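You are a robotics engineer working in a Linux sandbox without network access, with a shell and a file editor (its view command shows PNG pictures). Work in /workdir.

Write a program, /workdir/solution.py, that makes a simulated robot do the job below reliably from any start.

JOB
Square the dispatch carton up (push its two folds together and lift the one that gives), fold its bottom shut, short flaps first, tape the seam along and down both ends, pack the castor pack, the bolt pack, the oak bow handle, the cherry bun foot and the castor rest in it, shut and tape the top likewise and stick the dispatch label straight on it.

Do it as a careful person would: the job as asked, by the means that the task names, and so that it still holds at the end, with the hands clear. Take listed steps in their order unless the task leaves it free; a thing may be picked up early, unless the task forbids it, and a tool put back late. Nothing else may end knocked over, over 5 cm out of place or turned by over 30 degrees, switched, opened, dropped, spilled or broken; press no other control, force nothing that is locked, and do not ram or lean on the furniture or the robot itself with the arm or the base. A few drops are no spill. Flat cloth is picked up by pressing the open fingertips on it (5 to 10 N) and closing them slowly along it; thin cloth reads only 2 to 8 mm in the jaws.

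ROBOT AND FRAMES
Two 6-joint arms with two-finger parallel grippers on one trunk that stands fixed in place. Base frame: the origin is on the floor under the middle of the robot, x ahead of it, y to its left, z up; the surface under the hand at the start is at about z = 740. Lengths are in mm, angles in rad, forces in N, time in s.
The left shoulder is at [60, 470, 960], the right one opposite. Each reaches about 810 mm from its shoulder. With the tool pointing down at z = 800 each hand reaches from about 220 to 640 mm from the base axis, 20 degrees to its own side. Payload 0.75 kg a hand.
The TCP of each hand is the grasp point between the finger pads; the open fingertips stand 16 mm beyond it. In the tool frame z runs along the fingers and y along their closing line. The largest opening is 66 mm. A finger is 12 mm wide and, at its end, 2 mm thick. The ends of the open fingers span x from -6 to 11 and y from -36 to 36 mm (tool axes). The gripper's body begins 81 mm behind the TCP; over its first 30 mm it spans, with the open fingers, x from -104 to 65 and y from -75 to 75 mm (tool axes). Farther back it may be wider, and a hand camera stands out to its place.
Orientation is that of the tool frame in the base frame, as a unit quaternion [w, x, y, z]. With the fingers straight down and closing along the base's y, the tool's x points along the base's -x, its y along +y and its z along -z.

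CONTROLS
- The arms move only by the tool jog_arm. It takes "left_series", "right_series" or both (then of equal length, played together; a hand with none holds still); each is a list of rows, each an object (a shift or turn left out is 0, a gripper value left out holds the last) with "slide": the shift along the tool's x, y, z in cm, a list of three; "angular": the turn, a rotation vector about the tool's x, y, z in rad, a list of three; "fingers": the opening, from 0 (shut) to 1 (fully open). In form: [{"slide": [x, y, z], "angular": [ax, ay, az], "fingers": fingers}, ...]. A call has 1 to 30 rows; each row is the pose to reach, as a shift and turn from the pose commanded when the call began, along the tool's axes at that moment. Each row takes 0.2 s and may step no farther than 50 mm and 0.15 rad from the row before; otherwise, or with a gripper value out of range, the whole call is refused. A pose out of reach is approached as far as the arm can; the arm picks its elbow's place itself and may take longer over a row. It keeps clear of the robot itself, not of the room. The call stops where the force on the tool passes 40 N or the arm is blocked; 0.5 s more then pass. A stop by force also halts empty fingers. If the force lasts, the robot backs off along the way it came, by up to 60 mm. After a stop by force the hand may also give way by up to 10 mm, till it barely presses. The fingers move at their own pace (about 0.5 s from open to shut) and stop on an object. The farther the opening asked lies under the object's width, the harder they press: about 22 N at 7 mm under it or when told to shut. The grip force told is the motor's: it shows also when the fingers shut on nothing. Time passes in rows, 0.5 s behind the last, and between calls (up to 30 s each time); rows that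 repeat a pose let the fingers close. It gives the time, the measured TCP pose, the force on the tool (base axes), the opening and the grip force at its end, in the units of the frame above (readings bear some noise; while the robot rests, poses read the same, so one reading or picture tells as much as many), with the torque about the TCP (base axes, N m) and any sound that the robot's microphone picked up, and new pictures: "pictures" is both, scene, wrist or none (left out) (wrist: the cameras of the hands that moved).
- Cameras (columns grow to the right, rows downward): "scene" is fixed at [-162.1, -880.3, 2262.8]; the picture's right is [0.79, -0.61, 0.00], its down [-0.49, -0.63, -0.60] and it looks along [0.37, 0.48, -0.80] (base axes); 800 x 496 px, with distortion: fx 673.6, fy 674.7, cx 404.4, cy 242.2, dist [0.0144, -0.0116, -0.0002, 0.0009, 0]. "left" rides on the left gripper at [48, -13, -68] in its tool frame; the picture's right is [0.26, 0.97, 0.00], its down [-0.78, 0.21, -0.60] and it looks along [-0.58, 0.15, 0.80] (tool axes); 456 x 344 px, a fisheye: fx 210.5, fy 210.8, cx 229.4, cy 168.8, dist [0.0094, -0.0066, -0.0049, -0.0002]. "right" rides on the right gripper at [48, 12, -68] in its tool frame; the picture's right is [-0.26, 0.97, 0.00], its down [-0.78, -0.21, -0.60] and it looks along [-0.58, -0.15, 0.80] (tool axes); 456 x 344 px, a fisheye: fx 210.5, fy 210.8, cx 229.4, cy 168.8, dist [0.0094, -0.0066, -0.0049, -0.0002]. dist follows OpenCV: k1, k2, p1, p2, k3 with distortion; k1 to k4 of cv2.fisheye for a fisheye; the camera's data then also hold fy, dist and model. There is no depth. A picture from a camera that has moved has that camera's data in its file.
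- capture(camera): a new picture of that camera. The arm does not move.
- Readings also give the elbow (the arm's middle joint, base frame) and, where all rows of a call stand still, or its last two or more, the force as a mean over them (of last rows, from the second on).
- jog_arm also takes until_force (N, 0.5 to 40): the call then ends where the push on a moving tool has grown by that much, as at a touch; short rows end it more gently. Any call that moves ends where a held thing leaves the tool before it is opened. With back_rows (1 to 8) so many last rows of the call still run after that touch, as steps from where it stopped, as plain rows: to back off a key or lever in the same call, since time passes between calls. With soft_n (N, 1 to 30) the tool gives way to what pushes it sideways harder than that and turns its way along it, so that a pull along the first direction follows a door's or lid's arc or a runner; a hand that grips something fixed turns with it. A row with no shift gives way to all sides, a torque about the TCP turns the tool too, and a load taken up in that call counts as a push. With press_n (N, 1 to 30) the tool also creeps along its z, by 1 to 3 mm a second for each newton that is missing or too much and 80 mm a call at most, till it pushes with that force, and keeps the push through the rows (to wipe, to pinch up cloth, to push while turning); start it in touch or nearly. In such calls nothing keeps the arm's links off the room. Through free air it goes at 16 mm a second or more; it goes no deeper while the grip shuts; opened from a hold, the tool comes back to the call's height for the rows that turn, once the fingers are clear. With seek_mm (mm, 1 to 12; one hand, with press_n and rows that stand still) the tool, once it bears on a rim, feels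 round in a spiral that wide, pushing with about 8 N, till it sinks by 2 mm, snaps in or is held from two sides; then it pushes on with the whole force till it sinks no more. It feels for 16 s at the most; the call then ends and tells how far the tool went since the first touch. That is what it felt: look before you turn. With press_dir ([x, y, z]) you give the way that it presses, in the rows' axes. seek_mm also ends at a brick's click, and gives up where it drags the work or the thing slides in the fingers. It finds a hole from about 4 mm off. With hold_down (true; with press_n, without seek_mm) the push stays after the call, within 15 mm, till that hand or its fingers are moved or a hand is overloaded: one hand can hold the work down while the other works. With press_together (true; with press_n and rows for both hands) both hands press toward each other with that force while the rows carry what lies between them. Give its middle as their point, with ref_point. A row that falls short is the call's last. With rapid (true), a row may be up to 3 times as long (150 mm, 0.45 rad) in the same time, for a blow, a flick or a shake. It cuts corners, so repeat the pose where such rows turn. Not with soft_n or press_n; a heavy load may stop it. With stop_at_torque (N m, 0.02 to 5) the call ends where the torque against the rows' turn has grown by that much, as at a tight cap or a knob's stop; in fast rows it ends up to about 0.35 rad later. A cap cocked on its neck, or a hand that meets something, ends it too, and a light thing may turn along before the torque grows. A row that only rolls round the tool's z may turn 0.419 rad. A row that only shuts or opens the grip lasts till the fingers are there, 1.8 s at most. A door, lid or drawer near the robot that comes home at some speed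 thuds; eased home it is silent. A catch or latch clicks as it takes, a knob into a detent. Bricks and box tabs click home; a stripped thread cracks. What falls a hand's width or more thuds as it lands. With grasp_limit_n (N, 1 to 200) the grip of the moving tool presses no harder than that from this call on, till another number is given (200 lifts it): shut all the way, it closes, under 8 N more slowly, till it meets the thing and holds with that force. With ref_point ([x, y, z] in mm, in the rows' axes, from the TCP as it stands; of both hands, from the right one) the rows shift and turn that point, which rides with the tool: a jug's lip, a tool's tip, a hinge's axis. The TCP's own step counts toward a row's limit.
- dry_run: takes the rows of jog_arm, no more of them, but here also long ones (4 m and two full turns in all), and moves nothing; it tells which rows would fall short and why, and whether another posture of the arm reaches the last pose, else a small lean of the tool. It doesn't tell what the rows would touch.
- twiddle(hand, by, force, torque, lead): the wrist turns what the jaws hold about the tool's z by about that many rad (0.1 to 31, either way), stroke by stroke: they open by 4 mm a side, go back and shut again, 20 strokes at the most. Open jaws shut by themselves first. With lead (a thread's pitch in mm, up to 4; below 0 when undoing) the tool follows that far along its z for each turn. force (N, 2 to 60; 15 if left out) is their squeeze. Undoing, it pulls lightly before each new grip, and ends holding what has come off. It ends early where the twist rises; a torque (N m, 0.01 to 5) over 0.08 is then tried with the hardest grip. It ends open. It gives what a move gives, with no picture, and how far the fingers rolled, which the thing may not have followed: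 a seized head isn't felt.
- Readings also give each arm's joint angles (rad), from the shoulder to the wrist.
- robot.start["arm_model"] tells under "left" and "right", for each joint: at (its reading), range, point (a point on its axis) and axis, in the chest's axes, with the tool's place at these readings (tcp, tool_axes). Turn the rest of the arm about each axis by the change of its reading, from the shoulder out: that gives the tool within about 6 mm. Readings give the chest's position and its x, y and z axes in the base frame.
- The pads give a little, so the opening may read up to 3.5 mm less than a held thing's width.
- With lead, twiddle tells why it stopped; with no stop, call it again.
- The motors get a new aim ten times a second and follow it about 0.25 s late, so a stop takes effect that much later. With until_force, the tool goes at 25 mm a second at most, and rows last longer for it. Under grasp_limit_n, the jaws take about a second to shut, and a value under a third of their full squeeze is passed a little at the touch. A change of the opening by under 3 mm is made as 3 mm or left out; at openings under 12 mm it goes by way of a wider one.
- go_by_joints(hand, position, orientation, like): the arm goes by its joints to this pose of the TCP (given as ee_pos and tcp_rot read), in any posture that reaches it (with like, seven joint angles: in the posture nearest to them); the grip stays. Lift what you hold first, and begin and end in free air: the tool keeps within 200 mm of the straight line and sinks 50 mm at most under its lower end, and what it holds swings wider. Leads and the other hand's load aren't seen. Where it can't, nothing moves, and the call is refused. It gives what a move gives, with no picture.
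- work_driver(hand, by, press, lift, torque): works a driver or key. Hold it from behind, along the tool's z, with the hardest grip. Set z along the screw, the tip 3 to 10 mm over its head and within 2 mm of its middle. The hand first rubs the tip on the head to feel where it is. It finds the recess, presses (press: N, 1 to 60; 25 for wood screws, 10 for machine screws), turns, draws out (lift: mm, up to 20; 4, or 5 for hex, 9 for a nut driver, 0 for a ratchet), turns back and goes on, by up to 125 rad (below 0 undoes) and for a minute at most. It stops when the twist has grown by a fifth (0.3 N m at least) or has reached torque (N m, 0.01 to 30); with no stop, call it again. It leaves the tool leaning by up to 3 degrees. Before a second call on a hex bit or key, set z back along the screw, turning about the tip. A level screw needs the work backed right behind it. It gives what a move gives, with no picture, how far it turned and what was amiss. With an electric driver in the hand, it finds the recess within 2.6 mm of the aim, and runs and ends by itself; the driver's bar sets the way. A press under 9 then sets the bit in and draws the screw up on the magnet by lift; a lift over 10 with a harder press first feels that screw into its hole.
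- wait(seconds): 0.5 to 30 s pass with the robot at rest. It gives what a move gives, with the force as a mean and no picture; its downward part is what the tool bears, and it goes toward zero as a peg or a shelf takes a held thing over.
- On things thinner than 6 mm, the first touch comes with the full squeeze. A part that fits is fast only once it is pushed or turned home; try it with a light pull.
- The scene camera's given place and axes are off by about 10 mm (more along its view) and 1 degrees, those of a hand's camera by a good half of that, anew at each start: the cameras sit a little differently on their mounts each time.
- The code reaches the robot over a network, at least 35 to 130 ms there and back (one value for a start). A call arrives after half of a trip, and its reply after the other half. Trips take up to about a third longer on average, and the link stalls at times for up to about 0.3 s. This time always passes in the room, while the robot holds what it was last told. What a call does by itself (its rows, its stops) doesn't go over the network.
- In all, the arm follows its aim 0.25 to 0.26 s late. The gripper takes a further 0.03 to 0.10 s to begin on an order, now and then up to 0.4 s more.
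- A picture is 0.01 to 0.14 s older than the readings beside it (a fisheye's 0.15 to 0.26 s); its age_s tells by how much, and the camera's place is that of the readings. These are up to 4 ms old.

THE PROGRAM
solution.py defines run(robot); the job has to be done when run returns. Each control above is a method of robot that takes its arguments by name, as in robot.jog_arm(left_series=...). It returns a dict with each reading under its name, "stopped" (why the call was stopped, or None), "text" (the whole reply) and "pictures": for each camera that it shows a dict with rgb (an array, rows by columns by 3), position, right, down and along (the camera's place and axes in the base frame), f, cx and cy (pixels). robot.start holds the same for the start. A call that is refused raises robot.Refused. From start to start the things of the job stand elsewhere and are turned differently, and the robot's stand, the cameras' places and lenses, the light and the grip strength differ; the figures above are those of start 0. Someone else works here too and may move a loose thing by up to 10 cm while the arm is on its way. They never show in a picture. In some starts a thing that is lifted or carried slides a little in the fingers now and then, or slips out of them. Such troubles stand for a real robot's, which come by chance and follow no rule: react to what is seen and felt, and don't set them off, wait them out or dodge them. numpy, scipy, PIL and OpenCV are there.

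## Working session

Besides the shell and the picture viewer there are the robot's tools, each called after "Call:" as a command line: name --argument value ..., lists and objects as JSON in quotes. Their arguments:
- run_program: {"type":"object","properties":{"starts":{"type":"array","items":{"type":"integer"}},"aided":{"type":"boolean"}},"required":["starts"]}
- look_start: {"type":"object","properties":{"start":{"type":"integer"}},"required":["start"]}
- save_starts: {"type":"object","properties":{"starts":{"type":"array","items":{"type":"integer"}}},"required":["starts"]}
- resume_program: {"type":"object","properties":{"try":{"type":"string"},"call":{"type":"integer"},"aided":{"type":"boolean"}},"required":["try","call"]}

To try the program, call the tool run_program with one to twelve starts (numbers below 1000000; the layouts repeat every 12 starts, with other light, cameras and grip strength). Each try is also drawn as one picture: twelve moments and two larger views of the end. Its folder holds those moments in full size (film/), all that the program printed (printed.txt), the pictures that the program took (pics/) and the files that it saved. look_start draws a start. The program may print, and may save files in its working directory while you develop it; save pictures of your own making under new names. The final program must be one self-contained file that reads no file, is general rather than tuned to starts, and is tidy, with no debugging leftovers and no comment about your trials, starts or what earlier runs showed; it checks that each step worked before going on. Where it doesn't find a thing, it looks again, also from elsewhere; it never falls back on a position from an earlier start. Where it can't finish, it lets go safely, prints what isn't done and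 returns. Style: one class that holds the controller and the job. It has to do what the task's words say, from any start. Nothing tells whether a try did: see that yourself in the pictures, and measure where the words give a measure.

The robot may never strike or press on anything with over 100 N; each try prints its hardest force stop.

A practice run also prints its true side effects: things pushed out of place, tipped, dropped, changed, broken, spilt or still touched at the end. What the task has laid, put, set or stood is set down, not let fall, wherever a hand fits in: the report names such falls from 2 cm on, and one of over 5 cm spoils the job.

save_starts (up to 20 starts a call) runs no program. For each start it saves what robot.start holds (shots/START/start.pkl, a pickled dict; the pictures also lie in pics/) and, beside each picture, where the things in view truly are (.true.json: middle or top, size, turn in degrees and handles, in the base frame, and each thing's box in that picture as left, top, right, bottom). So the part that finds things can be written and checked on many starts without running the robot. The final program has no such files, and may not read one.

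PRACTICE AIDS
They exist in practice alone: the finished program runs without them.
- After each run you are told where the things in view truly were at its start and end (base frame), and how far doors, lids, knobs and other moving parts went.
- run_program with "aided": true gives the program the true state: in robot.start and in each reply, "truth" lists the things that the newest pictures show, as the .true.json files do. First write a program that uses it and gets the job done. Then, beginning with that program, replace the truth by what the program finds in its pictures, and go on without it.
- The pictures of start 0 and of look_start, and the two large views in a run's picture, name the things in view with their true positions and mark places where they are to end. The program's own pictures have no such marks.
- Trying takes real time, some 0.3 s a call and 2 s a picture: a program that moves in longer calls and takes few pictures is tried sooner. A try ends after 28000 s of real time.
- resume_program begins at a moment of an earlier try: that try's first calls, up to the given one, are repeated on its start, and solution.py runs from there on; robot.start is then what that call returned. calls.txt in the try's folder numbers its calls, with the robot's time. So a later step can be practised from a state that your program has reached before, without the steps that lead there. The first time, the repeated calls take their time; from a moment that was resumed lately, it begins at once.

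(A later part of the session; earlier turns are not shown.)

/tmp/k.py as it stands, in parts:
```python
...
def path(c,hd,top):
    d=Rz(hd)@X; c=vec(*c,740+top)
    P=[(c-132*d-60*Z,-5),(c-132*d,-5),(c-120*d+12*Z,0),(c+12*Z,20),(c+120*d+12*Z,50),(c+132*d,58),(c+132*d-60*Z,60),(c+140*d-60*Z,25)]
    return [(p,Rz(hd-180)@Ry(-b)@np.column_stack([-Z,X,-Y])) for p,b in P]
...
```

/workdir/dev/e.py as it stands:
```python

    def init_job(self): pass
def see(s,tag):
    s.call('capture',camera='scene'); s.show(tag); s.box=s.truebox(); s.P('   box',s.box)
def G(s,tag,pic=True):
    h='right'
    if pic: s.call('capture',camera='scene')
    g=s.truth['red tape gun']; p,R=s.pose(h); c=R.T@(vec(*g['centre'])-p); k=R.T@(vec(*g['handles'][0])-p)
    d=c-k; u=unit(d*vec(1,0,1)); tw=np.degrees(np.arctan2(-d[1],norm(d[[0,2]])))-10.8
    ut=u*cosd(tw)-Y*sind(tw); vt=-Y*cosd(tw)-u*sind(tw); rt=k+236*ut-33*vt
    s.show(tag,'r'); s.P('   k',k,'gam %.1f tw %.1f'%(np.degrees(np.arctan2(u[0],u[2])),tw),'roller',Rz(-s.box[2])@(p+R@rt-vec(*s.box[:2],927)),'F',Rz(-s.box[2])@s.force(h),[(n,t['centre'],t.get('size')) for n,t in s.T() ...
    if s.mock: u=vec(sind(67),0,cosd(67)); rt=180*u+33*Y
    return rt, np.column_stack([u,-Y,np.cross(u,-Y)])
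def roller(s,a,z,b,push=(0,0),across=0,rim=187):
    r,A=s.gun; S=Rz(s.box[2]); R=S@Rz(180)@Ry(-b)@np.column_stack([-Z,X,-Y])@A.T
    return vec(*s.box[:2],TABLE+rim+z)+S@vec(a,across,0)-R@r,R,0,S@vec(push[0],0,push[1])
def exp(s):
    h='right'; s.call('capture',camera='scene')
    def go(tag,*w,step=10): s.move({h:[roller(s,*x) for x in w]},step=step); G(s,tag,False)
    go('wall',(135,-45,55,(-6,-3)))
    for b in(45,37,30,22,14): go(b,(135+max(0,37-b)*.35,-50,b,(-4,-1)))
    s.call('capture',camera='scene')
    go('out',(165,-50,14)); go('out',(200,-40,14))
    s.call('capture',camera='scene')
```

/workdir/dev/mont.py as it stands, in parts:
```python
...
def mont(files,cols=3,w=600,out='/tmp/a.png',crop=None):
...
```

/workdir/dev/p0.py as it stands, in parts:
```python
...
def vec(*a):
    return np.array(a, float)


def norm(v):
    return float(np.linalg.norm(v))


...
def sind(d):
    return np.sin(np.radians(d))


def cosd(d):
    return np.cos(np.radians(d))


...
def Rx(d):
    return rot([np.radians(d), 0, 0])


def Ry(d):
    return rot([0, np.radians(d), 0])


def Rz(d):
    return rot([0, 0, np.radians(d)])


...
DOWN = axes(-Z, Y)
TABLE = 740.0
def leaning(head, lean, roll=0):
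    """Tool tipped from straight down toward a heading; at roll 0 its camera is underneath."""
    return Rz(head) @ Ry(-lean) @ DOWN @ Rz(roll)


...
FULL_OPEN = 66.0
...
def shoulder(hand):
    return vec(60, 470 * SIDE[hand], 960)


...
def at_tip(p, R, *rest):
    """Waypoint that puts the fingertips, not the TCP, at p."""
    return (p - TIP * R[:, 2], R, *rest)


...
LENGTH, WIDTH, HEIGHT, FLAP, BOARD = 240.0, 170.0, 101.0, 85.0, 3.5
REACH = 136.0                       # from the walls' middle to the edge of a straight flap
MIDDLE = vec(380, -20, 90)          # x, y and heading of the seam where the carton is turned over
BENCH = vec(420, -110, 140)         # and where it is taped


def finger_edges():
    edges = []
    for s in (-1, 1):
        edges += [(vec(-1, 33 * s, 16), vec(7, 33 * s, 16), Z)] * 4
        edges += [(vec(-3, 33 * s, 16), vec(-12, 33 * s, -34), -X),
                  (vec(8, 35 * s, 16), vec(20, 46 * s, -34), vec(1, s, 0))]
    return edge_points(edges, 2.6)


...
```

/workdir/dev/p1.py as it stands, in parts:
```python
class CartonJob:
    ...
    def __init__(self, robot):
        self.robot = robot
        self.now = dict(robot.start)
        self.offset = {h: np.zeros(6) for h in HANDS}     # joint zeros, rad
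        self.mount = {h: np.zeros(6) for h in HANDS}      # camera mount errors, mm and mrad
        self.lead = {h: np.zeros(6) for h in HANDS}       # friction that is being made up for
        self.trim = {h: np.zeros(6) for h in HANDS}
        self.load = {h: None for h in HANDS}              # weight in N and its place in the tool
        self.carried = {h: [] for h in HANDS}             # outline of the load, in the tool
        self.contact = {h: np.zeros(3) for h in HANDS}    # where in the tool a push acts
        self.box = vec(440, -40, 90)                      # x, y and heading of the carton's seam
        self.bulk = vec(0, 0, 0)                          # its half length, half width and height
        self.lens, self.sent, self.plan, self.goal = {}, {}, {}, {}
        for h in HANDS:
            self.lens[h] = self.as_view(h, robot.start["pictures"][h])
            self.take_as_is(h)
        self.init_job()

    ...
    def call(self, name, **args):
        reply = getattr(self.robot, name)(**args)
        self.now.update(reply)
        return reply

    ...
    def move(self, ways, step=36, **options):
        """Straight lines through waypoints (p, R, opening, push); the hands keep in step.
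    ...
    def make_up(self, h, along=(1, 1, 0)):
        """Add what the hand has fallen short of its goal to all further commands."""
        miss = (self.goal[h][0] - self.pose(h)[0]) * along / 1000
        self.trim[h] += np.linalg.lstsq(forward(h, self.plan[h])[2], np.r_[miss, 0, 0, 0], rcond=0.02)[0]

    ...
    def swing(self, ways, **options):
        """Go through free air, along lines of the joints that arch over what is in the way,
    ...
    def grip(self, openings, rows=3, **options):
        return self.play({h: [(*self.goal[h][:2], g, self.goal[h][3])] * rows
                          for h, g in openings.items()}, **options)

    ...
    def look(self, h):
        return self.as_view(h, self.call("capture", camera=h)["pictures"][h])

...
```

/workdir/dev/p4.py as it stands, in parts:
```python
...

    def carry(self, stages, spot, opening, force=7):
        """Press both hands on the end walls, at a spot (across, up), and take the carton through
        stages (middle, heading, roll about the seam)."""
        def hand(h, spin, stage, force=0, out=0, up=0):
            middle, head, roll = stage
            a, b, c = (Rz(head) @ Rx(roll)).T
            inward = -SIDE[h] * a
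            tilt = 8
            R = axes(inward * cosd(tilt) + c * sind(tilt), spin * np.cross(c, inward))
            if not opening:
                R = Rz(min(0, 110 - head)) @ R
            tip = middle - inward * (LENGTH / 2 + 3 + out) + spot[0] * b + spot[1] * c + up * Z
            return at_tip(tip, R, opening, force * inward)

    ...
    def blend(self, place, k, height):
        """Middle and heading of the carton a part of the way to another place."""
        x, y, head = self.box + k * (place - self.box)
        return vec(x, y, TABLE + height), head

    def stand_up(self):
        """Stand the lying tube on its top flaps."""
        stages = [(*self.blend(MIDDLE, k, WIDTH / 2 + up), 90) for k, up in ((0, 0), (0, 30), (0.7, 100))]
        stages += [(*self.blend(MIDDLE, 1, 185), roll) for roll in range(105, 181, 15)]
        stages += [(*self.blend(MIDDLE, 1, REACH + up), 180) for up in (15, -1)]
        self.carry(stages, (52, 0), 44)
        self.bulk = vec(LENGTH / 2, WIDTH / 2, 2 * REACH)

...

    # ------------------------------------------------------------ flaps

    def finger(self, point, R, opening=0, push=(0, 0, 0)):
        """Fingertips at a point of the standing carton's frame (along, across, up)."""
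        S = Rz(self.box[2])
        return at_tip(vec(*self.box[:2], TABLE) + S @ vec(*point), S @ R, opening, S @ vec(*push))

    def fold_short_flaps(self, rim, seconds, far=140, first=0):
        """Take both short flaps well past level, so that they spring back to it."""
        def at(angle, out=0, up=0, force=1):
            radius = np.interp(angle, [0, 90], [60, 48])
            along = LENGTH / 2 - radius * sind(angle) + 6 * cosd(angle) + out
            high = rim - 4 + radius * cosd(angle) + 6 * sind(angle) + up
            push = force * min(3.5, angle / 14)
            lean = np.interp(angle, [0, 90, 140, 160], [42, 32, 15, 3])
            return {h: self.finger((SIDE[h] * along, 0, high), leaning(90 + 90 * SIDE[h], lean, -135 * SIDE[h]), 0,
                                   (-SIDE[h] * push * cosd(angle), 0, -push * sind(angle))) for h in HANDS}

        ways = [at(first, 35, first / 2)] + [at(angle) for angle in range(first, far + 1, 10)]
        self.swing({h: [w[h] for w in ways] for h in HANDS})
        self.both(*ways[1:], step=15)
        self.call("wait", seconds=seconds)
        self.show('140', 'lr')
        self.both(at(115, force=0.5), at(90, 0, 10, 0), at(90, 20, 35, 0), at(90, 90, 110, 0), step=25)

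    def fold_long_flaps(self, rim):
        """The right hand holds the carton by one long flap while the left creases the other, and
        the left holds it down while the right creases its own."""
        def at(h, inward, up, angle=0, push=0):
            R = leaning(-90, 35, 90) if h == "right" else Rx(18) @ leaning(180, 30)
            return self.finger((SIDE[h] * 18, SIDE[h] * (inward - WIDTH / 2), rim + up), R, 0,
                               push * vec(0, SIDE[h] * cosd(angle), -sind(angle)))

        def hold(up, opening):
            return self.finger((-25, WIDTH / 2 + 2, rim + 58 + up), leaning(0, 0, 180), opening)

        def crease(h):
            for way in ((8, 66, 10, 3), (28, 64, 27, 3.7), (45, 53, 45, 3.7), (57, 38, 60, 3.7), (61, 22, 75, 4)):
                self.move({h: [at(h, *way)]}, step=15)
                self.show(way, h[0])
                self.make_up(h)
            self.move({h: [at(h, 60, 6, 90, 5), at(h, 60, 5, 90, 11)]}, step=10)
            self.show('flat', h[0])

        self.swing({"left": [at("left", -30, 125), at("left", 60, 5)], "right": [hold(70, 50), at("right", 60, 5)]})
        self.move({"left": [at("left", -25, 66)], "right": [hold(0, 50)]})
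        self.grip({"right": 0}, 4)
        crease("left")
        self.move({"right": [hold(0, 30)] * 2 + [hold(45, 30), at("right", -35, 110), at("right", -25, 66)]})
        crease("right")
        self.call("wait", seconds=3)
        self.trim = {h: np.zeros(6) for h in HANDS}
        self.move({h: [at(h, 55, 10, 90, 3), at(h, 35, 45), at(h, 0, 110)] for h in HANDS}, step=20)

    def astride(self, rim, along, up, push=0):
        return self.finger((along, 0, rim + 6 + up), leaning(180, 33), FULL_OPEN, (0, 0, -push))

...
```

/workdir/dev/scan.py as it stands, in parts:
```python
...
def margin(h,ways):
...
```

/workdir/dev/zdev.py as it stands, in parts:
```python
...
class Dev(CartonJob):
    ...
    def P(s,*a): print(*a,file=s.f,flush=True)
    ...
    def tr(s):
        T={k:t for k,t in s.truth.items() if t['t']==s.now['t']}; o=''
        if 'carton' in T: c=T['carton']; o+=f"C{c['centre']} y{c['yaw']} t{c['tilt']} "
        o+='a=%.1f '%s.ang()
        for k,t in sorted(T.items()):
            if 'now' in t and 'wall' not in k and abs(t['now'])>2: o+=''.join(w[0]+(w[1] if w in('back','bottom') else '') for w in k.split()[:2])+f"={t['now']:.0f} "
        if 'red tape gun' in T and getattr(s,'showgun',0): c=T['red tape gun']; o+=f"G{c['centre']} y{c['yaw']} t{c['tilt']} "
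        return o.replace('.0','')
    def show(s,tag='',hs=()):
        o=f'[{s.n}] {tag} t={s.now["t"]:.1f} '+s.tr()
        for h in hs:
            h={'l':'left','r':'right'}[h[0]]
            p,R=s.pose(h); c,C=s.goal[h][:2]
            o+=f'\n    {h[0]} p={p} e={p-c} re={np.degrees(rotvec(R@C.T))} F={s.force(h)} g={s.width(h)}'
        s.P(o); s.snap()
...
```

Call:
resume_program --try "054_start6" --call 114 --aided true

```text
start 6: the program ran to its end; ended at 276 s after 11 calls; force stops 0; side effects: spares carton back bottom is still touched; spares gun is still touched; picture: runs/055_start6/film.png
truly, at the start (base frame, mm): dispatch carton middle [490.0, 40.0, 742.0], turned -90.0 degrees; castor pack middle [709.0, 243.0, 757.0], turned -111.0 degrees; dispatch carton inside top [445.0, 40.0, 828.0], turned -90.0 degrees; bolt pack middle [554.0, 308.0, 755.0], turned 55.0 degrees; oak bow handle middle [440.0, 267.0, 755.0], turned -149.0 degrees; cherry bun foot middle [407.0, 397.0, 759.0], turned -148.0 degrees; castor rest middle [327.0, 278.0, 749.0], turned -41.0 degrees; dispatch label middle [575.0, -490.0, 815.0], turned -90.0 degrees; dispatch carton back bottom flap middle [396.0, -130.0, 752.0], turned to 0.0 degrees (shut 90.0, open 0.0); dispatch carton front bottom flap middle [396.0, 40.0, 742.0], turned to 0.0 degrees (shut 90.0, open 0.0); dispatch carton left bottom flap middle [400.0, 75.0, 749.0], turned to 0.0 degrees (shut 90.0, open 0.0); dispatch carton back wall middle [490.0, -130.0, 752.0], turned to 178.0 degrees (shut 90.0, open 0.0); dispatch carton left wall middle [490.0, 75.0, 749.0], turned to 2.0 degrees (shut 90.0, open 0.0); dispatch carton left top flap middle [580.0, 75.0, 749.0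], turned to 0.0 degrees (shut 90.0, open 0.0); dispatch carton back top flap middle [584.0, -130.0, 752.0], turned to 0.0 degrees (shut 90.0, open 0.0); dispatch carton front top flap middle [584.0, 40.0, 742.0], turned to 0.0 degrees (shut 90.0, open 0.0)
truly, at the end (base frame, mm): dispatch carton middle [358.0, -190.0, 876.0], turned -41.0 degrees; castor pack middle [709.0, 243.0, 757.0], turned -111.0 degrees; dispatch carton inside top [416.0, -125.0, 921.0], turned -41.0 degrees; bolt pack middle [554.0, 308.0, 755.0], turned 55.0 degrees; oak bow handle middle [440.0, 267.0, 755.0], turned -149.0 degrees; cherry bun foot middle [407.0, 397.0, 759.0], turned -148.0 degrees; castor rest middle [327.0, 278.0, 749.0], turned -41.0 degrees; dispatch carton back bottom flap middle [445.0, -92.0, 927.0], turned to 90.3 degrees (shut 90.0, open 0.0); red tape gun middle [288.0, 4.0, 1035.0], turned -31.0 degrees; dispatch carton back wall middle [473.0, -60.0, 876.0], turned to 90.3 degrees (shut 90.0, open 0.0); dispatch carton left bottom flap middle [357.0, -73.0, 923.0], turned to 90.1 degrees (shut 90.0, open 0.0); dispatch carton left wall middle [324.0, -44.0, 876.0], turned to 89.7 degrees (shut 90.0, open 0.0); dispatch carton front bottom flap middle [387.0, -157.0, 927.0], turned to 90.2 degrees (shut 90.0, open 0.0); dispatch carton back top flap middle [473.0, -60.0, 783.0], turned to 0.9 degrees (shut 90.0, open 0.0); dispatch carton left top flap middle [324.0, -44.0, 786.0], turned to -0.0 degrees (shut 90.0, open 0.0); dispatch carton right wall middle [508.0, -205.0, 876.0], turned to 89.7 degrees (shut 90.0, open 0.0)
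truly, parts that move: dispatch carton back bottom flap turns from 90 (shut) to 0 (open) degrees: 0 at the start, 0 to 90.3 on the way, 90.3 at the end; dispatch carton front bottom flap turns from 90 (shut) to 0 (open) degrees: 0 at the start, 0 to 90.3 on the way, 90.2 at the end; dispatch carton left bottom flap turns from 90 (shut) to 0 (open) degrees: 0 at the start, 0 to 90.1 on the way, 90.1 at the end; dispatch carton back wall turns from 90 (shut) to 0 (open) degrees: 178 at the start, 90.3 to 178 on the way, 90.3 at the end; dispatch carton left wall turns from 90 (shut) to 0 (open) degrees: 2 at the start, 2 to 89.7 on the way, 89.7 at the end; dispatch carton left top flap turns from 90 (shut) to 0 (open) degrees: 0 at the start, 0 to 0 on the way, -0 at the end; dispatch carton back top flap turns from 90 (shut) to 0 (open) degrees: 0 at the start, 0 to 1.4 on the way, 0.9 at the end; dispatch carton front top flap turns from 90 (shut) to 0 (open) degrees: 0 at the start, 0 to 0 on the way, 0 at the end
```

```bash
cd /workdir && cat $(dev/L)/log.txt | sed 's/ lbo=90 rbo=90//' | grep -v "^    r p"; python3 - <<'E'
import glob,subprocess,sys
sys.path.insert(0,'dev'); from mont import mont
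d=subprocess.check_output('dev/L',shell=True,text=True).strip()
mont(sorted(glob.glob(d+'/pics/*scene.png'))[-2:],2,600,crop=(400,90,620,280))
E
```

```text
resumed 114 0.5
  >> 116 heard: rip
[116] wall t=266.5 C[358, -190, 876] y-41 t90 a=89.7 babo=90 fbo=90 
   k [-52.5 -10.6 -21.2] gam 69.2 tw -6.1 roller [136.3  -4.4 -61.1] F [ 5.  -0.6 -2.9] []
  >> 117 heard: snap
[117] 45 t=267.7 C[358, -190, 876] y-41 t90 a=89.7 babo=90 fbo=90 
   k [-52.9 -10.4 -22.1] gam 68.6 tw -5.8 roller [137.3  -6.3 -64.4] F [ 4.6 -2.1 -4.4] []
[118] 37 t=268.9 C[358, -190, 876] y-41 t90 a=89.7 babo=90 fbo=90 
   k [-52.9  -9.9 -21.9] gam 68.3 tw -5.7 roller [140.8  -9.7 -57.1] F [ 5.3 -3.8 -2.9] []
[119] 30 t=270.2 C[358, -190, 876] y-41 t90 a=89.7 babo=90 fbo=90 
   k [-53.1 -11.  -22.3] gam 68.5 tw -6.2 roller [147.2 -10.5 -53.6] F [ 5.1 -2.6 -1.4] []
[120] 22 t=271.4 C[358, -190, 876] y-41 t90 a=89.7 babo=90 fbo=90 
   k [-53.1 -10.8 -23.1] gam 68.3 tw -6.0 roller [152.7 -10.2 -49.2] F [ 5.7 -2.  -0.3] []
[121] 14 t=272.6 C[358, -190, 876] y-41 t90 a=89.7 babo=90 fbo=90 
   k [-54.2 -10.8 -22.2] gam 69.2 tw -5.7 roller [156.  -10.5 -43.2] F [ 6.1 -2.5  0.4] []
[123] out t=274.0 C[358, -190, 876] y-41 t90 a=89.7 babo=90 fbo=90 
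   k [-52.6  -6.9 -24.8] gam 66.0 tw -2.3 roller [166.8 -16.6 -52.5] F [-1.1  2.9 -3.9] []
[124] out t=275.4 C[358, -190, 876] y-41 t90 a=89.7 babo=90 fbo=90 
   k [-53.1  -6.5 -24.7] gam 65.9 tw -2.1 roller [201.1 -16.8 -41.6] F [-2.2  2.6 -4.8] []
real 21 s, sim 275 s
```

View /tmp/a.png

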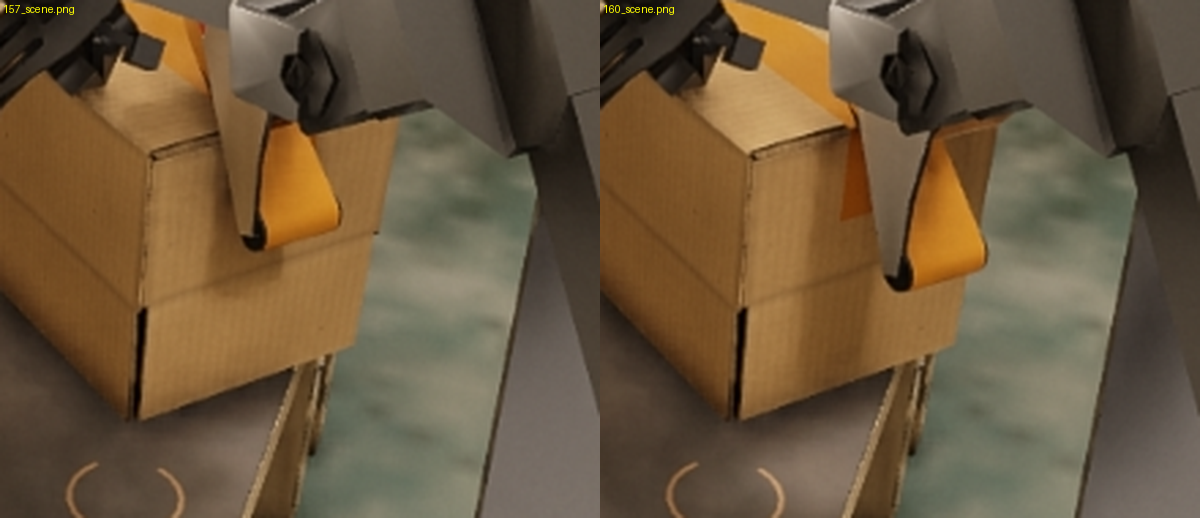

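```bash
cd /workdir && cat > /tmp/s.py <<'E'
import sys; sys.path.insert(0,'/workdir/dev')
from scan import *
def way(c,head,rim,a,z,b,gam=67,L=180):
    u=vec(sind(gam),0,cosd(gam)); A=np.column_stack([u,-Y,np.cross(u,-Y)]); r=L*u+33*Y
    R=Rz(head+180)@Ry(-b)@np.column_stack([-Z,X,-Y])@A.T
    return vec(*c,740+rim+z)+a*Rz(head)@X-R@r,R
def fin(c,head,p,R): S=Rz(head); return at_tip(vec(*c,740)+S@vec(*p),S@R)
def reach(h,ws): return round(max(norm(p-200*R[:,2]-shoulder(h)) for p,R in ws))
for c in((400,-80),(420,-80),(400,-100),(420,-100),(420,-120)):
  for head in(120,125,130,135,140):
    o=[]
    for rim in(187,105):
        ws=[way(c,head,rim,*x) for x in((-190,-20,-35),(-160,-60,-35),(-135,0,-25),(-100,13,15),(0,13,20),(100,13,40),(135,0,60),(135,-55,62),(175,-45,40))]
        ls=[fin(c,head,(45,0,rim+z),leaning(180,33)) for z in(70,0)]+[fin(c,head,(45,-62,rim+z),Rx(35)@leaning(180,25)) for z in(30,0)]
        o+=[margin('right',ws),reach('right',ws),margin('left',ls)[0],reach('left',ls)]
    S=Rz(head); print(c,head,o,'corner',np.round(c+(S@vec(123,88,0))[:2])[0],np.round(c+(S@vec(-123,88,0))[:2]))
E
python3 /tmp/s.py; python3 - <<'E'
import json,glob
for k in range(12):
    T={t['name']:t for f in glob.glob(f'/workdir/shots/{k}/pics/*.true.json') for t in json.load(open(f))['things']}
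    g=T.get('red tape gun'); l=T.get('dispatch label'); c=T['dispatch carton']
    print(k,'carton',c['centre'][:2],c['yaw'],'gun',g and (g['centre'][:2],g['yaw']),'label',l and (l['centre'],l['yaw']))
E
```

```text
(400, -80) 120 [(-97, 'reach'), 607, 27, 568, (-2, 1), 599, 21, 551] corner 262.0 [ 385. -231.]
(400, -80) 125 [(16, 1), 578, 31, 550, (9, 1), 569, 25, 533] corner 257.0 [ 398. -231.]
(400, -80) 130 [(24, 1), 548, 35, 534, (16, 1), 539, 28, 516] corner 254.0 [ 412. -231.]
(400, -80) 135 [(31, 1), 518, 38, 536, (22, 1), 507, 31, 508] corner 251.0 [ 425. -229.]
(400, -80) 140 [(36, 1), 521, 39, 541, (27, 1), 505, 33, 513] corner 249.0 [ 438. -226.]
(420, -80) 120 [(-97, 'reach'), 608, 22, 583, (-3, 1), 600, 17, 566] corner 282.0 [ 405. -231.]
(420, -80) 125 [(16, 1), 578, 27, 565, (9, 1), 569, 22, 548] corner 277.0 [ 418. -231.]
(420, -80) 130 [(24, 1), 548, 31, 548, (16, 1), 538, 25, 531] corner 274.0 [ 432. -231.]
(420, -80) 135 [(31, 1), 517, 35, 545, (22, 1), 506, 29, 517] corner 271.0 [ 445. -229.]
(420, -80) 140 [(33, 1), 540, 37, 549, (27, 1), 525, 31, 522] corner 269.0 [ 458. -226.]
(400, -100) 120 [(13, 1), 588, 23, 580, (6, 1), 579, 18, 564] corner 262.0 [ 385. -251.]
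(400, -100) 125 [(22, 1), 559, 28, 563, (14, 1), 549, 22, 546] corner 257.0 [ 398. -251.]
(400, -100) 130 [(28, 1), 529, 32, 549, (20, 1), 519, 26, 529] corner 254.0 [ 412. -251.]
(400, -100) 135 [(34, 1), 499, 35, 552, (25, 1), 487, 29, 526] corner 251.0 [ 425. -249.]
(400, -100) 140 [(36, 5), 520, 35, 557, (30, 1), 505, 30, 531] corner 249.0 [ 438. -246.]
(420, -100) 120 [(13, 1), 588, 16, 595, (6, 1), 580, 14, 579] corner 282.0 [ 405. -251.]
(420, -100) 125 [(22, 1), 559, 24, 577, (14, 1), 549, 19, 561] corner 277.0 [ 418. -251.]
(420, -100) 130 [(28, 1), 529, 28, 561, (20, 1), 518, 23, 544] corner 274.0 [ 432. -251.]
(420, -100) 135 [(34, 1), 508, 32, 561, (25, 1), 492, 26, 534] corner 271.0 [ 445. -249.]
(420, -100) 140 [(33, 1), 540, 33, 565, (27, 1), 525, 28, 539] corner 269.0 [ 458. -246.]
(420, -120) 120 [(19, 1), 569, -97, 607, (12, 1), 560, 9, 591] corner 282.0 [ 405. -271.]
(420, -120) 125 [(26, 1), 539, 20, 590, (18, 1), 529, 15, 574] corner 277.0 [ 418. -271.]
(420, -120) 130 [(32, 1), 509, 25, 574, (23, 1), 498, 20, 557] corner 274.0 [ 432. -271.]
(420, -120) 135 [(38, 1), 509, 29, 577, (28, 1), 493, 23, 552] corner 271.0 [ 445. -269.]
(420, -120) 140 [(33, 1), 540, 26, 582, (27, 1), 525, 24, 556] corner 269.0 [ 458. -266.]Traceback (most recent call last):
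  File "<stdin>", line 4, in <module>
KeyError: 'dispatch carton'
```

```bash
cd /workdir && python3 - <<'E'
import json,glob
for k in range(12):
    T={t['name']:t for f in glob.glob(f'/workdir/shots/{k}/pics/*.true.json') for t in json.load(open(f))['things']}
    f=lambda n:(lambda t:f"({t['centre'][0]:.0f},{t['centre'][1]:.0f},{t['yaw']:.0f})" if t else '-')(T.get(n))
    print(k,*[f"{s}{f(n)}" for s,n in(('C','dispatch carton'),('G','red tape gun'),('L','dispatch label'),('cp','castor pack'),('bp','bolt pack'),('h','oak bow handle'),('f','cherry bun foot'),('r','castor rest'))])
print({n:t.get('size') for n,t in T.items() if 'carton' not in n})
E
ls runs/013_start*/views | head -40; grep -l leaflet runs/*/pics/*.true.json 2>/dev/null | head -3
```

```text
0 C- G- L(462,-498,-86) cp(459,400,156) bp(565,266,-123) h(423,285,104) f(670,282,-176) r(324,363,-139)
1 C(424,24,-74) G- L(418,-533,-76) cp(605,327,137) bp(493,248,21) h(442,413,50) f(310,375,-11) r(387,275,28)
2 C(503,18,-106) G- L(678,-512,-82) cp(547,270,11) bp(555,387,56) h(427,295,-97) f(360,216,-51) r(354,338,138)
3 C(491,16,-111) G- L(580,-527,-94) cp(646,286,-155) bp(469,292,47) h(533,409,169) f(372,220,-95) r(377,318,26)
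4 C(408,36,-96) G- L(411,-520,-85) cp(517,269,110) bp(626,336,-111) h(408,376,41) f(358,230,155) r(265,303,-136)
5 C(445,53,-92) G- L(630,-521,-92) cp(416,231,28) bp(571,263,15) h(515,415,-36) f(645,377,-87) r(375,312,-89)
6 C(490,40,-90) G- L(575,-490,-90) cp(709,243,-111) bp(554,308,55) h(440,267,-149) f(407,397,-148) r(327,278,-41)
7 C(386,64,-89) G- L(606,-395,-95) cp(464,357,163) bp(363,249,115) h(298,413,-171) f(489,244,-170) r(571,243,67)
8 C- G- L(547,-513,-88) cp(655,288,87) bp(538,231,-165) h(416,266,16) f(507,446,22) r(401,347,-48)
9 C- G- L(738,-459,-74) cp(703,250,24) bp(426,306,176) h(503,432,-30) f(686,160,110) r(582,293,8)
10 C(440,40,-90) G- L(525,-490,-90) cp(640,226,125) bp(482,369,-172) h(429,223,-171) f(325,225,-90) r(356,353,-173)
11 C(474,10,-102) G- L(444,-547,-63) cp(683,342,-152) bp(466,283,-44) h(673,146,-48) f(538,418,165) r(366,281,-48)
{'castor pack': [85.0, 45.0, 34.0], 'bolt pack': [75.0, 48.0, 30.0], 'oak bow handle': [110.0, 16.0, 30.0], 'cherry bun foot': [54.0, 54.0, 38.0], 'castor rest': [50.0, 50.0, 19.0], 'dispatch label': [76.0, 114.0, 0.0]}
runs/013_start1/views:
000_l.pkl
000_r.pkl
004_l.pkl
005_r.pkl
007_l.pkl
008_r.pkl
010_l.pkl
011_r.pkl
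013_l.pkl
014_r.pkl
016_l.pkl
017_r.pkl
019_l.pkl
020_r.pkl

runs/013_start3/views:
000_l.pkl
000_r.pkl
004_l.pkl
005_r.pkl
007_l.pkl
008_r.pkl
010_l.pkl
011_r.pkl
013_l.pkl
014_r.pkl
016_l.pkl
017_r.pkl
019_l.pkl
020_r.pkl

runs/013_start4/views:
000_l.pkl
000_r.pkl
004_l.pkl
005_r.pkl
007_l.pkl
008_r.pkl
010_l.pkl
```

```bash
cd /workdir && python3 - <<'E'
s=open('dev/p0.py').read()
s=s.replace("MIDDLE = vec(380, -20, 90) ","MIDDLE = vec(390, -10, 90) ").replace("BENCH = vec(420, -110, 140) ","BENCH = vec(425, -75, 135)  ")
s=s.replace('''

def finger_edges''','''GUN_OUTLINE = np.array([(u, v, w) for u, v in ((11, -11), (-105, 112), (-50, 60), (-160, 60), (-295, 33))
                        for w in (-29, 29)], float)     # from the roller: ahead, toward the roll, across


def finger_edges''')
open('dev/p0.py','w').write(s)

s=open('dev/p1.py').read()
s=s.replace('''        self.bulk = vec(0, 0, 0) ''','''        self.rim = 187.0                                  # height of its upper flaps when shut
        self.bulk = vec(0, 0, 0) ''')
open('dev/p1.py','w').write(s)

s=open('dev/p4.py').read()
s=s.replace("def carry(self, stages, spot, opening, force=7):","def carry(self, stages, spot, tilt, opening, force=7):").replace("            tilt = 8\n","")
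i=s.index("    def stand_up"); j=s.index("    # ------------------------------------------------------------ flaps")
s=s[:i]+'''    def tumble(self, start, end, spot, tilt):
        """Lift the carton, roll it by a quarter turn and set it down at MIDDLE."""
        height = {0: HEIGHT / 2 + 2, 90: WIDTH / 2 + 2, 180: REACH}
        top = 125 if 0 in (start, end) else 185
        stages = [(*self.blend(MIDDLE, k, z), start) for k, z in (
            (0, height[start]), (0, height[start] + 25), (0.7, top))]
        stages += [(*self.blend(MIDDLE, 1, top), roll) for roll in np.linspace(start, end, 7)[1:]]
        stages += [(*self.blend(MIDDLE, 1, height[end] + up), end) for up in (15, -2)]
        self.carry(stages, spot, tilt, 44)
        self.rim = height[end] + HEIGHT / 2 + 0.5
        self.bulk = vec(LENGTH / 2, REACH, WIDTH + 4) if end == 90 else vec(LENGTH / 2, WIDTH / 2, self.rim + FLAP)

    def shift(self, place, force=7):
        """Slide the standing carton to another place."""
        roll, spot, tilt = (180, -22, 8) if self.rim > 150 else (0, 38, -14)
        stages = [(*self.blend(place, k, self.rim - HEIGHT / 2 + up), roll)
                  for k, up in ((0, 0), (0, 8), (0.33, 8), (0.67, 8), (1, 8), (1, 0))]
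        self.carry(stages, (0, spot), tilt, 0, force)

'''+s[j:]
s=s.replace("def fold_short_flaps(self, rim, seconds, far=140, first=0):","def fold_short_flaps(self, seconds=4, far=160, first=0):").replace("high = rim - 4","high = self.rim - 4")
s=s.replace("def fold_long_flaps(self, rim):","def fold_long_flaps(self):").replace(", rim + up)",", self.rim + up)").replace(", rim + 58 + up)",", self.rim + 58 + up)")
s=s[:s.index("    def astride")]
open('dev/p4.py','w').write(s)

open('dev/p5.py','w').write('''    # ------------------------------------------------------------ taping

    def take_gun(self):
        h, gun = "right", self.find_gun()
        C = Rz(gun[2])
        p, R = self.gun_rest = vec(*gun[:2], TABLE + 27) + C @ vec(-38, -18, 0), leaning(gun[2], 20, 180)
        self.swing({h: [(p + 130 * Z - 30 * X, R, 50), (p, R)]})
        self.move({h: [(p + 40 * Z - 14 * X, R), (p, R)]}, step=20)
        self.grip({h: 0}, 4)
        self.load[h] = (5.5, R.T @ C @ vec(55, 20, 0))
        self.move({h: [(p + 30 * Z, R)]}, step=8)
        self.move({h: [(p + vec(0, -30, 200), R)]}, step=15)
        self.measure_gun()

    def hold_gun_at(self, roller, A):
        """The gun's roller and axes in the tool."""
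        self.gun, self.contact["right"] = (roller, A), roller
        self.carried["right"] = roller + GUN_OUTLINE @ A.T

    def put_gun_back(self):
        h, (p, R) = "right", self.gun_rest
        self.swing({h: [(p + vec(0, -30, 200), R), (p, R)]})
        self.move({h: [(p + 40 * Z, R)]}, step=20)
        self.move({h: [(p, R)]}, step=8)
        self.load[h], self.carried[h], self.contact[h] = None, [], np.zeros(3)
        self.grip({h: 0}, 2)
        self.grip({h: 50})
        self.move({h: [(p + 40 * Z - 14 * X, R), (p + 150 * Z - 30 * X, R)]}, step=20)

    def roller(self, along, up, lean, push=(0, 0)):
        """The gun with its roller over the seam; it leans forward and pushes (along, up)."""
        roller, A = self.gun
        S = Rz(self.box[2])
        R = S @ Rz(180) @ Ry(-lean) @ np.column_stack([-Z, X, -Y]) @ A.T
        p = vec(*self.box[:2], TABLE) + S @ vec(along, 0, self.rim + up)
        return p - R @ roller, R, 0, S @ vec(push[0], 0, push[1])

    def tape(self):
        """Up one end, along the seam and down the other end, where leaning the gun back cuts."""
        def astride(up, push=0):
            return self.finger((45 + up / 5, 0, self.rim + 6 + up), leaning(180, 33), FULL_OPEN, (0, 0, -push))

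        def aside(up, push=0):
            return self.finger((45, -62, self.rim + 4 + up), Rx(35) @ leaning(180, 25), 0, (0, 0, -push))

        def roll(*ways, step=10):
            self.move({"right": [self.roller(*way) for way in ways]}, step=step)
            self.showgun(ways[-1])

        self.swing({"left": [astride(85), astride(0), aside(0)]})
        self.move({"left": [astride(50)]})
        self.make_up("left")
        self.move({"left": [astride(30, 2), astride(0, 9), astride(0, 14)]}, step=10)
        self.bulk[2] = self.rim + 10
        self.swing({"right": [self.roller(-200, 0, -35), self.roller(135, -55, 60)]})
        roll((-160, -60, -35), step=20)
        roll((-135, -60, -35), (-135, -60, -35, (6, 0)))
        roll((-135, -50, -35, (6, 3)), (-135, 0, -25, (5, 3)), (-133, 14, -15, (4, 3)), (-120, 16, -5, (3, 0)))
        roll((-108, 13, 5, (3, -6)), (-90, 13, 15, (3, -14)), (-60, 13, 20, (3, -14)))
        self.move({"left": [astride(0), astride(20), aside(25), aside(5)]}, step=20)
        self.move({"left": [aside(0, 4), aside(0, 14)]}, step=10)
        roll((0, 13, 22, (3, -14)), (60, 13, 25, (3, -12)), (105, 13, 40, (3, -9)), step=15)
        roll((122, 13, 52, (3, -5)), (132, 9, 58, (1, -4)), (136, 0, 62, (-3, -3)), (135, -15, 62, (-5, -2)))
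        roll((135, -48, 62, (-5, -2)))
        roll((135, -52, 45, (-4, -1)), (136, -52, 35, (-4, -1)))
        roll((165, -50, 35), (185, 30, 35), step=20)
        self.trim["left"] = np.zeros(6)
        self.move({"left": [aside(0), aside(30), aside(120)]}, step=25)

''')
s=open('dev/e.py').read()
i=s.index("def roller(s")
open('dev/e0.py','w').write(s[:i].replace("    def init_job(self): pass\n",'''    def init_job(self): pass
    def find_gun(s):
        s.call('capture',camera='scene'); s.look('right'); g=s.truth['red tape gun'] if not s.mock else dict(centre=(499,-350),yaw=0)
        return vec(*g['centre'][:2],g['yaw'])
    def measure_gun(s): s.hold_gun_at(*G(s,'gun'))
    def showgun(s,tag): G(s,tag,False)
''').replace("    g=s.truth['red tape gun']; p,R","    g=s.truth.get('red tape gun',dict(centre=(0,0,0),handles=[(1,1,1)])); p,R"))
open('dev/e.py','w').write('''def exp(s):
    s.rim=187.; s.hold_gun_at(*s.gun); s.gun_rest=vec(499-38,-350-18,767),leaning(0,20,180)
    s.move({'right':[s.roller(200,40,20)]},step=20); s.trim['left']=np.zeros(6)
    s.move({'left':[s.finger((45,-62,191+up),Rx(35)@leaning(180,25),0) for up in(0,30,120)]},step=25)
    s.swing({'left':[(vec(380,230,1000),DOWN)]})
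    s.put_gun_back(); see(s,'back'); s.P(s.truth.get('red tape gun'))
    s.shift(MIDDLE); see(s,'middle')
    s.tumble(180,90,(52,0),8); s.call('capture',camera='scene'); s.show('lying')
    s.tumble(90,0,(52,42),-14); s.call('capture',camera='scene'); s.show('upright')
''')
s=open('dev/zdev.py').read()
s=s.replace("        if 'red tape gun' in T and getattr(s,'showgun',0): c=T['red tape gun']; o+=f\"G{c['centre']} y{c['yaw']} t{c['tilt']} \"\n","")
open('dev/zdev.py','w').write(s)
E
cat dev/mk.sh; sed -i 's#dev/e.py#dev/e0.py dev/e.py#' dev/mk.sh; cat dev/mk.sh;  sh dev/mk.sh && python3 dev/mock.py runs/055_start6 124; grep mock /tmp/mock/log.txt
```

```text
#!/bin/bash
cd /workdir/dev; cat p?.py ${1:-e.py} zdev.py > ../solution.py; python3 -m py_compile ../solution.py && echo ok
#!/bin/bash
cd /workdir/dev; cat p?.py ${1:-e.py} zdev.py > ../solution.py; python3 -m py_compile ../solution.py && echo ok
ok
Traceback run:966 exp:901 NameError("name 'see' is not defined")
real 0 s, sim 295 s

  mock 125 r:[82, 6, 92, -67, 42, 56] m65
  mock 126 l:[45, 37, 44, 31, 70, 9] m27
  mock 127 l:[37, 9, 91, 0, 81, 37] m45
  mock 128 r:[12, 0, 111, -5, 50, -165] m10
  mock 129 r:[17, 19, 121, -16, 22, -149] m26
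  mock 130 r:[17, 25, 121, -22, 15, -142] m33
  mock 131 r:[17, 25, 121, -22, 15, -142] m33
  mock 132 r:[17, 25, 121, -22, 15, -142] m33
  mock 133 r:[19, 0, 121, -10, 40, -155] m20
```

```bash
cd /workdir && sed -i 's#${1:-e.py}#e0.py ${1:-e.py}#' dev/mk.sh;  sh dev/mk.sh && python3 dev/mock.py runs/055_start6 124; grep mock /tmp/mock/log.txt | tail -n +10
```

```text
ok
real 1 s, sim 343 s
  mock 135 l:[60, 20, 125, -13, -47, 8] m50 r:[4, 52, 61, 76, 101, -115] m18
  mock 136 l:[60, 30, 121, -13, -53, 6] m40 r:[5, 56, 65, 76, 98, -122] m14
  mock 137 l:[59, 32, 117, -15, -51, 8] m38 r:[7, 53, 70, 76, 96, -125] m17
  mock 138 l:[23, 30, 118, -74, -71, 31] m34 r:[20, 29, 120, 104, 73, -150] m25
  mock 139 l:[23, 31, 118, -74, -71, 30] m34 r:[20, 30, 120, 104, 73, -151] m24
  mock 140 l:[19, 23, 121, -79, -73, 35] m33 r:[16, 23, 122, 98, 74, -145] m30
  mock 143 l:[16, 31, 109, -83, -74, 40] m31 r:[13, 30, 111, -85, -76, 39] m29
  mock 144 l:[18, 39, 107, -79, -73, 33] m31 r:[15, 38, 109, -82, -75, 33] m30
  mock 145 l:[21, 40, 106, -77, -72, 34] m30 r:[18, 39, 107, -79, -73, 33] m31
  mock 146 l:[26, 35, 123, -58, -78, -71] m27 r:[22, 34, 125, -61, -80, -72] m25
  mock 147 l:[26, 38, 122, -58, -79, -73] m26 r:[22, 37, 124, -61, -81, -74] m24
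  mock 148 l:[21, 30, 127, -63, -79, -69] m26 r:[17, 29, 128, -67, -80, -69] m25
  mock 151 l:[15, 40, 98, 91, 89, -48] m30 r:[12, 39, 99, 89, 91, -49] m31
  mock 152 l:[17, 48, 95, 92, 88, -53] m22 r:[14, 47, 97, 90, 90, -54] m23
  mock 153 l:[19, 48, 94, 94, 87, -52] m22 r:[17, 48, 95, 92, 88, -53] m22
  mock 154 l:[28, 32, 128, 112, 67, -160] m15 r:[25, 31, 129, 109, 69, -161] m14
  mock 155 l:[28, 35, 127, 113, 68, -163] m12 r:[25, 35, 129, 110, 70, -164] m11
  mock 156 l:[23, 26, 131, 106, 68, -158] m17 r:[19, 26, 133, 103, 70, -158] m17
```

Call:
resume_program --try "055_start6" --call 124 --aided true

```text
start 6: the program ran to its end; ended at 346 s after 33 calls; force stops 0; side effects: spares carton back top is still touched; picture: runs/056_start6/film.png
truly, at the start (base frame, mm): dispatch carton middle [490.0, 40.0, 742.0], turned -90.0 degrees; castor pack middle [709.0, 243.0, 757.0], turned -111.0 degrees; dispatch carton inside top [445.0, 40.0, 828.0], turned -90.0 degrees; bolt pack middle [554.0, 308.0, 755.0], turned 55.0 degrees; oak bow handle middle [440.0, 267.0, 755.0], turned -149.0 degrees; cherry bun foot middle [407.0, 397.0, 759.0], turned -148.0 degrees; castor rest middle [327.0, 278.0, 749.0], turned -41.0 degrees; dispatch label middle [575.0, -490.0, 815.0], turned -90.0 degrees; dispatch carton back bottom flap middle [396.0, -130.0, 752.0], turned to 0.0 degrees (shut 90.0, open 0.0); dispatch carton front bottom flap middle [396.0, 40.0, 742.0], turned to 0.0 degrees (shut 90.0, open 0.0); dispatch carton left bottom flap middle [400.0, 75.0, 749.0], turned to 0.0 degrees (shut 90.0, open 0.0); dispatch carton back wall middle [490.0, -130.0, 752.0], turned to 178.0 degrees (shut 90.0, open 0.0); dispatch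 carton left wall middle [490.0, 75.0, 749.0], turned to 2.0 degrees (shut 90.0, open 0.0); dispatch carton left top flap middle [580.0, 75.0, 749.0], turned to 0.0 degrees (shut 90.0, open 0.0); dispatch carton back top flap middle [584.0, -130.0, 752.0], turned to 0.0 degrees (shut 90.0, open 0.0); dispatch carton front top flap middle [584.0, 40.0, 742.0], turned to 0.0 degrees (shut 90.0, open 0.0)
truly, at the end (base frame, mm): dispatch carton middle [365.0, -9.0, 818.0], turned -90.0 degrees; castor pack middle [709.0, 243.0, 757.0], turned -111.0 degrees; bolt pack middle [554.0, 308.0, 755.0], turned 55.0 degrees; oak bow handle middle [440.0, 267.0, 755.0], turned -149.0 degrees; cherry bun foot middle [407.0, 397.0, 759.0], turned -148.0 degrees; castor rest middle [327.0, 278.0, 749.0], turned -41.0 degrees; dispatch label middle [575.0, -490.0, 815.0], turned -90.0 degrees; dispatch carton right top flap middle [254.0, -131.0, 874.0], turned to 1.4 degrees (shut 90.0, open 0.0); dispatch carton left top flap middle [253.0, 108.0, 874.0], turned to 5.8 degrees (shut 90.0, open 0.0); dispatch carton left wall middle [283.0, 112.0, 789.0], turned to 89.7 degrees (shut 90.0, open 0.0); dispatch carton right wall middle [284.0, -132.0, 789.0], turned to 89.7 degrees (shut 90.0, open 0.0); dispatch carton left bottom flap middle [299.0, 69.0, 745.0], turned to 89.9 degrees (shut 90.0, open 0.0); dispatch carton right bottom flap middle [299.0, -88.0, 745.0], turned to 89.9 degrees (shut 90.0, open 0.0); dispatch carton front top flap middle [334.0, -9.0, 906.0], turned to 1.0 degrees (shut 90.0, open 0.0); dispatch carton front bottom flap middle [341.0, -9.0, 756.0], turned to 90.2 degrees (shut 90.0, open 0.0); dispatch carton back bottom flap middle [259.0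, -10.0, 727.0], turned to 90.2 degrees (shut 90.0, open 0.0)
truly, parts that move: dispatch carton back bottom flap turns from 90 (shut) to 0 (open) degrees: 0 at the start, 0 to 90.3 on the way, 90.2 at the end; dispatch carton front bottom flap turns from 90 (shut) to 0 (open) degrees: 0 at the start, 0 to 90.2 on the way, 90.2 at the end; dispatch carton left bottom flap turns from 90 (shut) to 0 (open) degrees: 0 at the start, 0 to 90.1 on the way, 89.9 at the end; dispatch carton back wall turns from 90 (shut) to 0 (open) degrees: 178 at the start, 90.3 to 178 on the way, 90.3 at the end; dispatch carton left wall turns from 90 (shut) to 0 (open) degrees: 2 at the start, 2 to 89.7 on the way, 89.7 at the end; dispatch carton left top flap turns from 90 (shut) to 0 (open) degrees: 0 at the start, 0 to 20.1 on the way, 5.8 at the end; dispatch carton back top flap turns from 90 (shut) to 0 (open) degrees: 0 at the start, 0 to 1.1 on the way, 0.6 at the end; dispatch carton front top flap turns from 90 (shut) to 0 (open) degrees: 0 at the start, 0 to 1.1 on the way, 1 at the end
```

```bash
cd /workdir && cat $(dev/L)/log.txt | sed 's/ lbo=90 rbo=90//' | cut -c1-220
```

```text
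resumed 124 0.3
[134] back t=295.5 C[358, -190, 876] y-41 t90 a=89.7 babo=90 fbo=90 lbo=90 
   box [ 415.5 -125.   139. ]
{'name': 'red tape gun', 'centre': [500.0, -356.0, 769.0], 'size': [307.0, 125.0, 58.0], 'yaw': -2.0, 'tilt': 0, 'foot_top_z': [740.0, 798.0], 'handles': [[406.0, -371.0, 769.0]], 't': 295.5}
[137] squeeze t=302.6 C[363, -195, 876] y-41 t90 a=89.7 babo=90 fbo=90 lbo=90 
    l p=[313.5 -31.  901.4] e=[-3.8 -1.6  0.7] re=[-0.1 -0.  -0.7] F=[-8.2 10.1  2.2] g=0.0
    r p=[ 515.5 -222.8  898.2] e=[ 1.7 -2.2 -2.5] re=[ 0.   0.1 -0.5] F=[10.6 -7.  -1.9] g=0.0
[138] turned t=305.2 C[314, -12, 884] y-90 t90 a=89.7 babo=90 fbo=90 lbo=90 
    l p=[391.3 129.3 907.7] e=[ 1.3  0.5 -1. ] re=[0.2 0.3 0.7] F=[-1.8  7.9  0.5] g=0.0
    r p=[ 390.8 -149.1  906.4] e=[ 0.8 -0.2 -2.4] re=[-0.   0.2  0.3] F=[ 2.3 -7.6 -2.9] g=0.0
[139] down t=306.1 C[315, -12, 878] y-90 t90 a=89.7 babo=90 fbo=90 lbo=90 
    l p=[391.8 128.9 903.1] e=[1.8 0.  2.4] re=[-0.3 -0.4  0.2] F=[-1.4  8.   2.6] g=0.0
    r p=[ 390.3 -149.3  900. ] e=[ 0.3 -0.4 -0.7] re=[-0.1  0.1 -0.3] F=[-0.5 -8.1  0.5] g=0.0
[141] middle t=307.8 C[314, -11, 876] y-91 t90 a=89.7 babo=90 fbo=90 lbo=90 
   box [400.5 -13.   89. ]
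[145] squeeze t=318.8 C[314, -14, 876] y-91 t90 a=89.7 babo=90 fbo=90 lbo=90 
    l p=[456.5 124.3 878.2] e=[ 1.6 -0.7 -0.1] re=[ 0.  -0.2  0.3] F=[-2.6 10.4  1.9] g=43.9
    r p=[ 450.5 -152.9  877.3] e=[ 0.5 -0.1 -1. ] re=[ 0.3  0.2 -0.2] F=[-2.4 -9.2  1.8] g=44.2
[146] turned t=324.5 C[464, -15, 768] y-92 t32 a=89.7 babo=90 fbo=90 lbo=90 
    l p=[389.8 129.  897.9] e=[2.  0.1 3.9] re=[-0.5 -0.6  0.3] F=[-2.1 12.5  5.7] g=42.8
    r p=[ 390.2 -149.2  898.1] e=[ 2.4 -0.4  4.1] re=[ 0.5 -0.3 -0.8] F=[ -3.1 -12.8   4.9] g=43.5
[147] down t=325.8 C[488, -16, 779] y-93 t49 a=89.7 babo=90 fbo=90 lbo=90 
    l p=[389.6 130.1 879.3] e=[1.9 1.3 2.3] re=[-0.1 -0.6  0.4] F=[-0.4  7.8  1.5] g=43.5
    r p=[ 388.9 -148.5  879.2] e=[1.2 0.4 2.2] re=[ 0.4 -0.4 -0.2] F=[-2.7 -6.8  2.1] g=44.2
[149] lying t=327.4 C[453, -16, 792] y-94 t90 a=89.7 babo=90 fbo=90 
[153] squeeze t=338.1 C[453, -15, 792] y-94 t90 a=89.7 fbo=90 lbo=90 lt=5 rbo=90 rt=4 
    l p=[436.1 126.8 880.8] e=[ 0.2 -1.7  1.8] re=[ 0.  -0.1 -0.1] F=[-2.9  7.1  0.9] g=43.5
    r p=[ 434.6 -147.1  878.7] e=[-1.3  1.4 -0.3] re=[0.1 0.1 0. ] F=[-2.7 -8.4  1.2] g=44.2
[154] turned t=343.3 C[385, -13, 792] y-92 t90 a=89.7 fbo=90 lbo=90 lt=12 rbo=90 rt=7 
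    l p=[340.8 125.4 863.1] e=[ 2.8 -3.2  9.7] re=[-1.6 -0.5 -0.2] F=[-1.5 14.  11.8] g=43.9
    r p=[ 340.3 -147.9  855.3] e=[2.3 0.6 1.9] re=[ 0.5 -0.4 -0.4] F=[ -2.6 -10.4   4.7] g=44.2
[155] down t=344.6 C[386, -13, 792] y-92 t90 a=89.7 fbo=90 lbo=90 lt=20 rbo=90 rt=10 
    l p=[342.5 124.1 860.1] e=[ 4.5 -4.5 23.7] re=[-3.6 -1.  -0.1] F=[-5.4 20.  24.3] g=44.2
    r p=[ 342.8 -147.3  853.4] e=[ 4.8  1.2 17. ] re=[ 2.8 -2.1 -0. ] F=[ -8.3 -20.7  21.5] g=43.5
[157] upright t=346.3 C[365, -9, 818] y-90 t109 a=89.7 babo=90 fbo=90 lbo=90 lt=6 rbo=90 
real 89 s, sim 346 s
```

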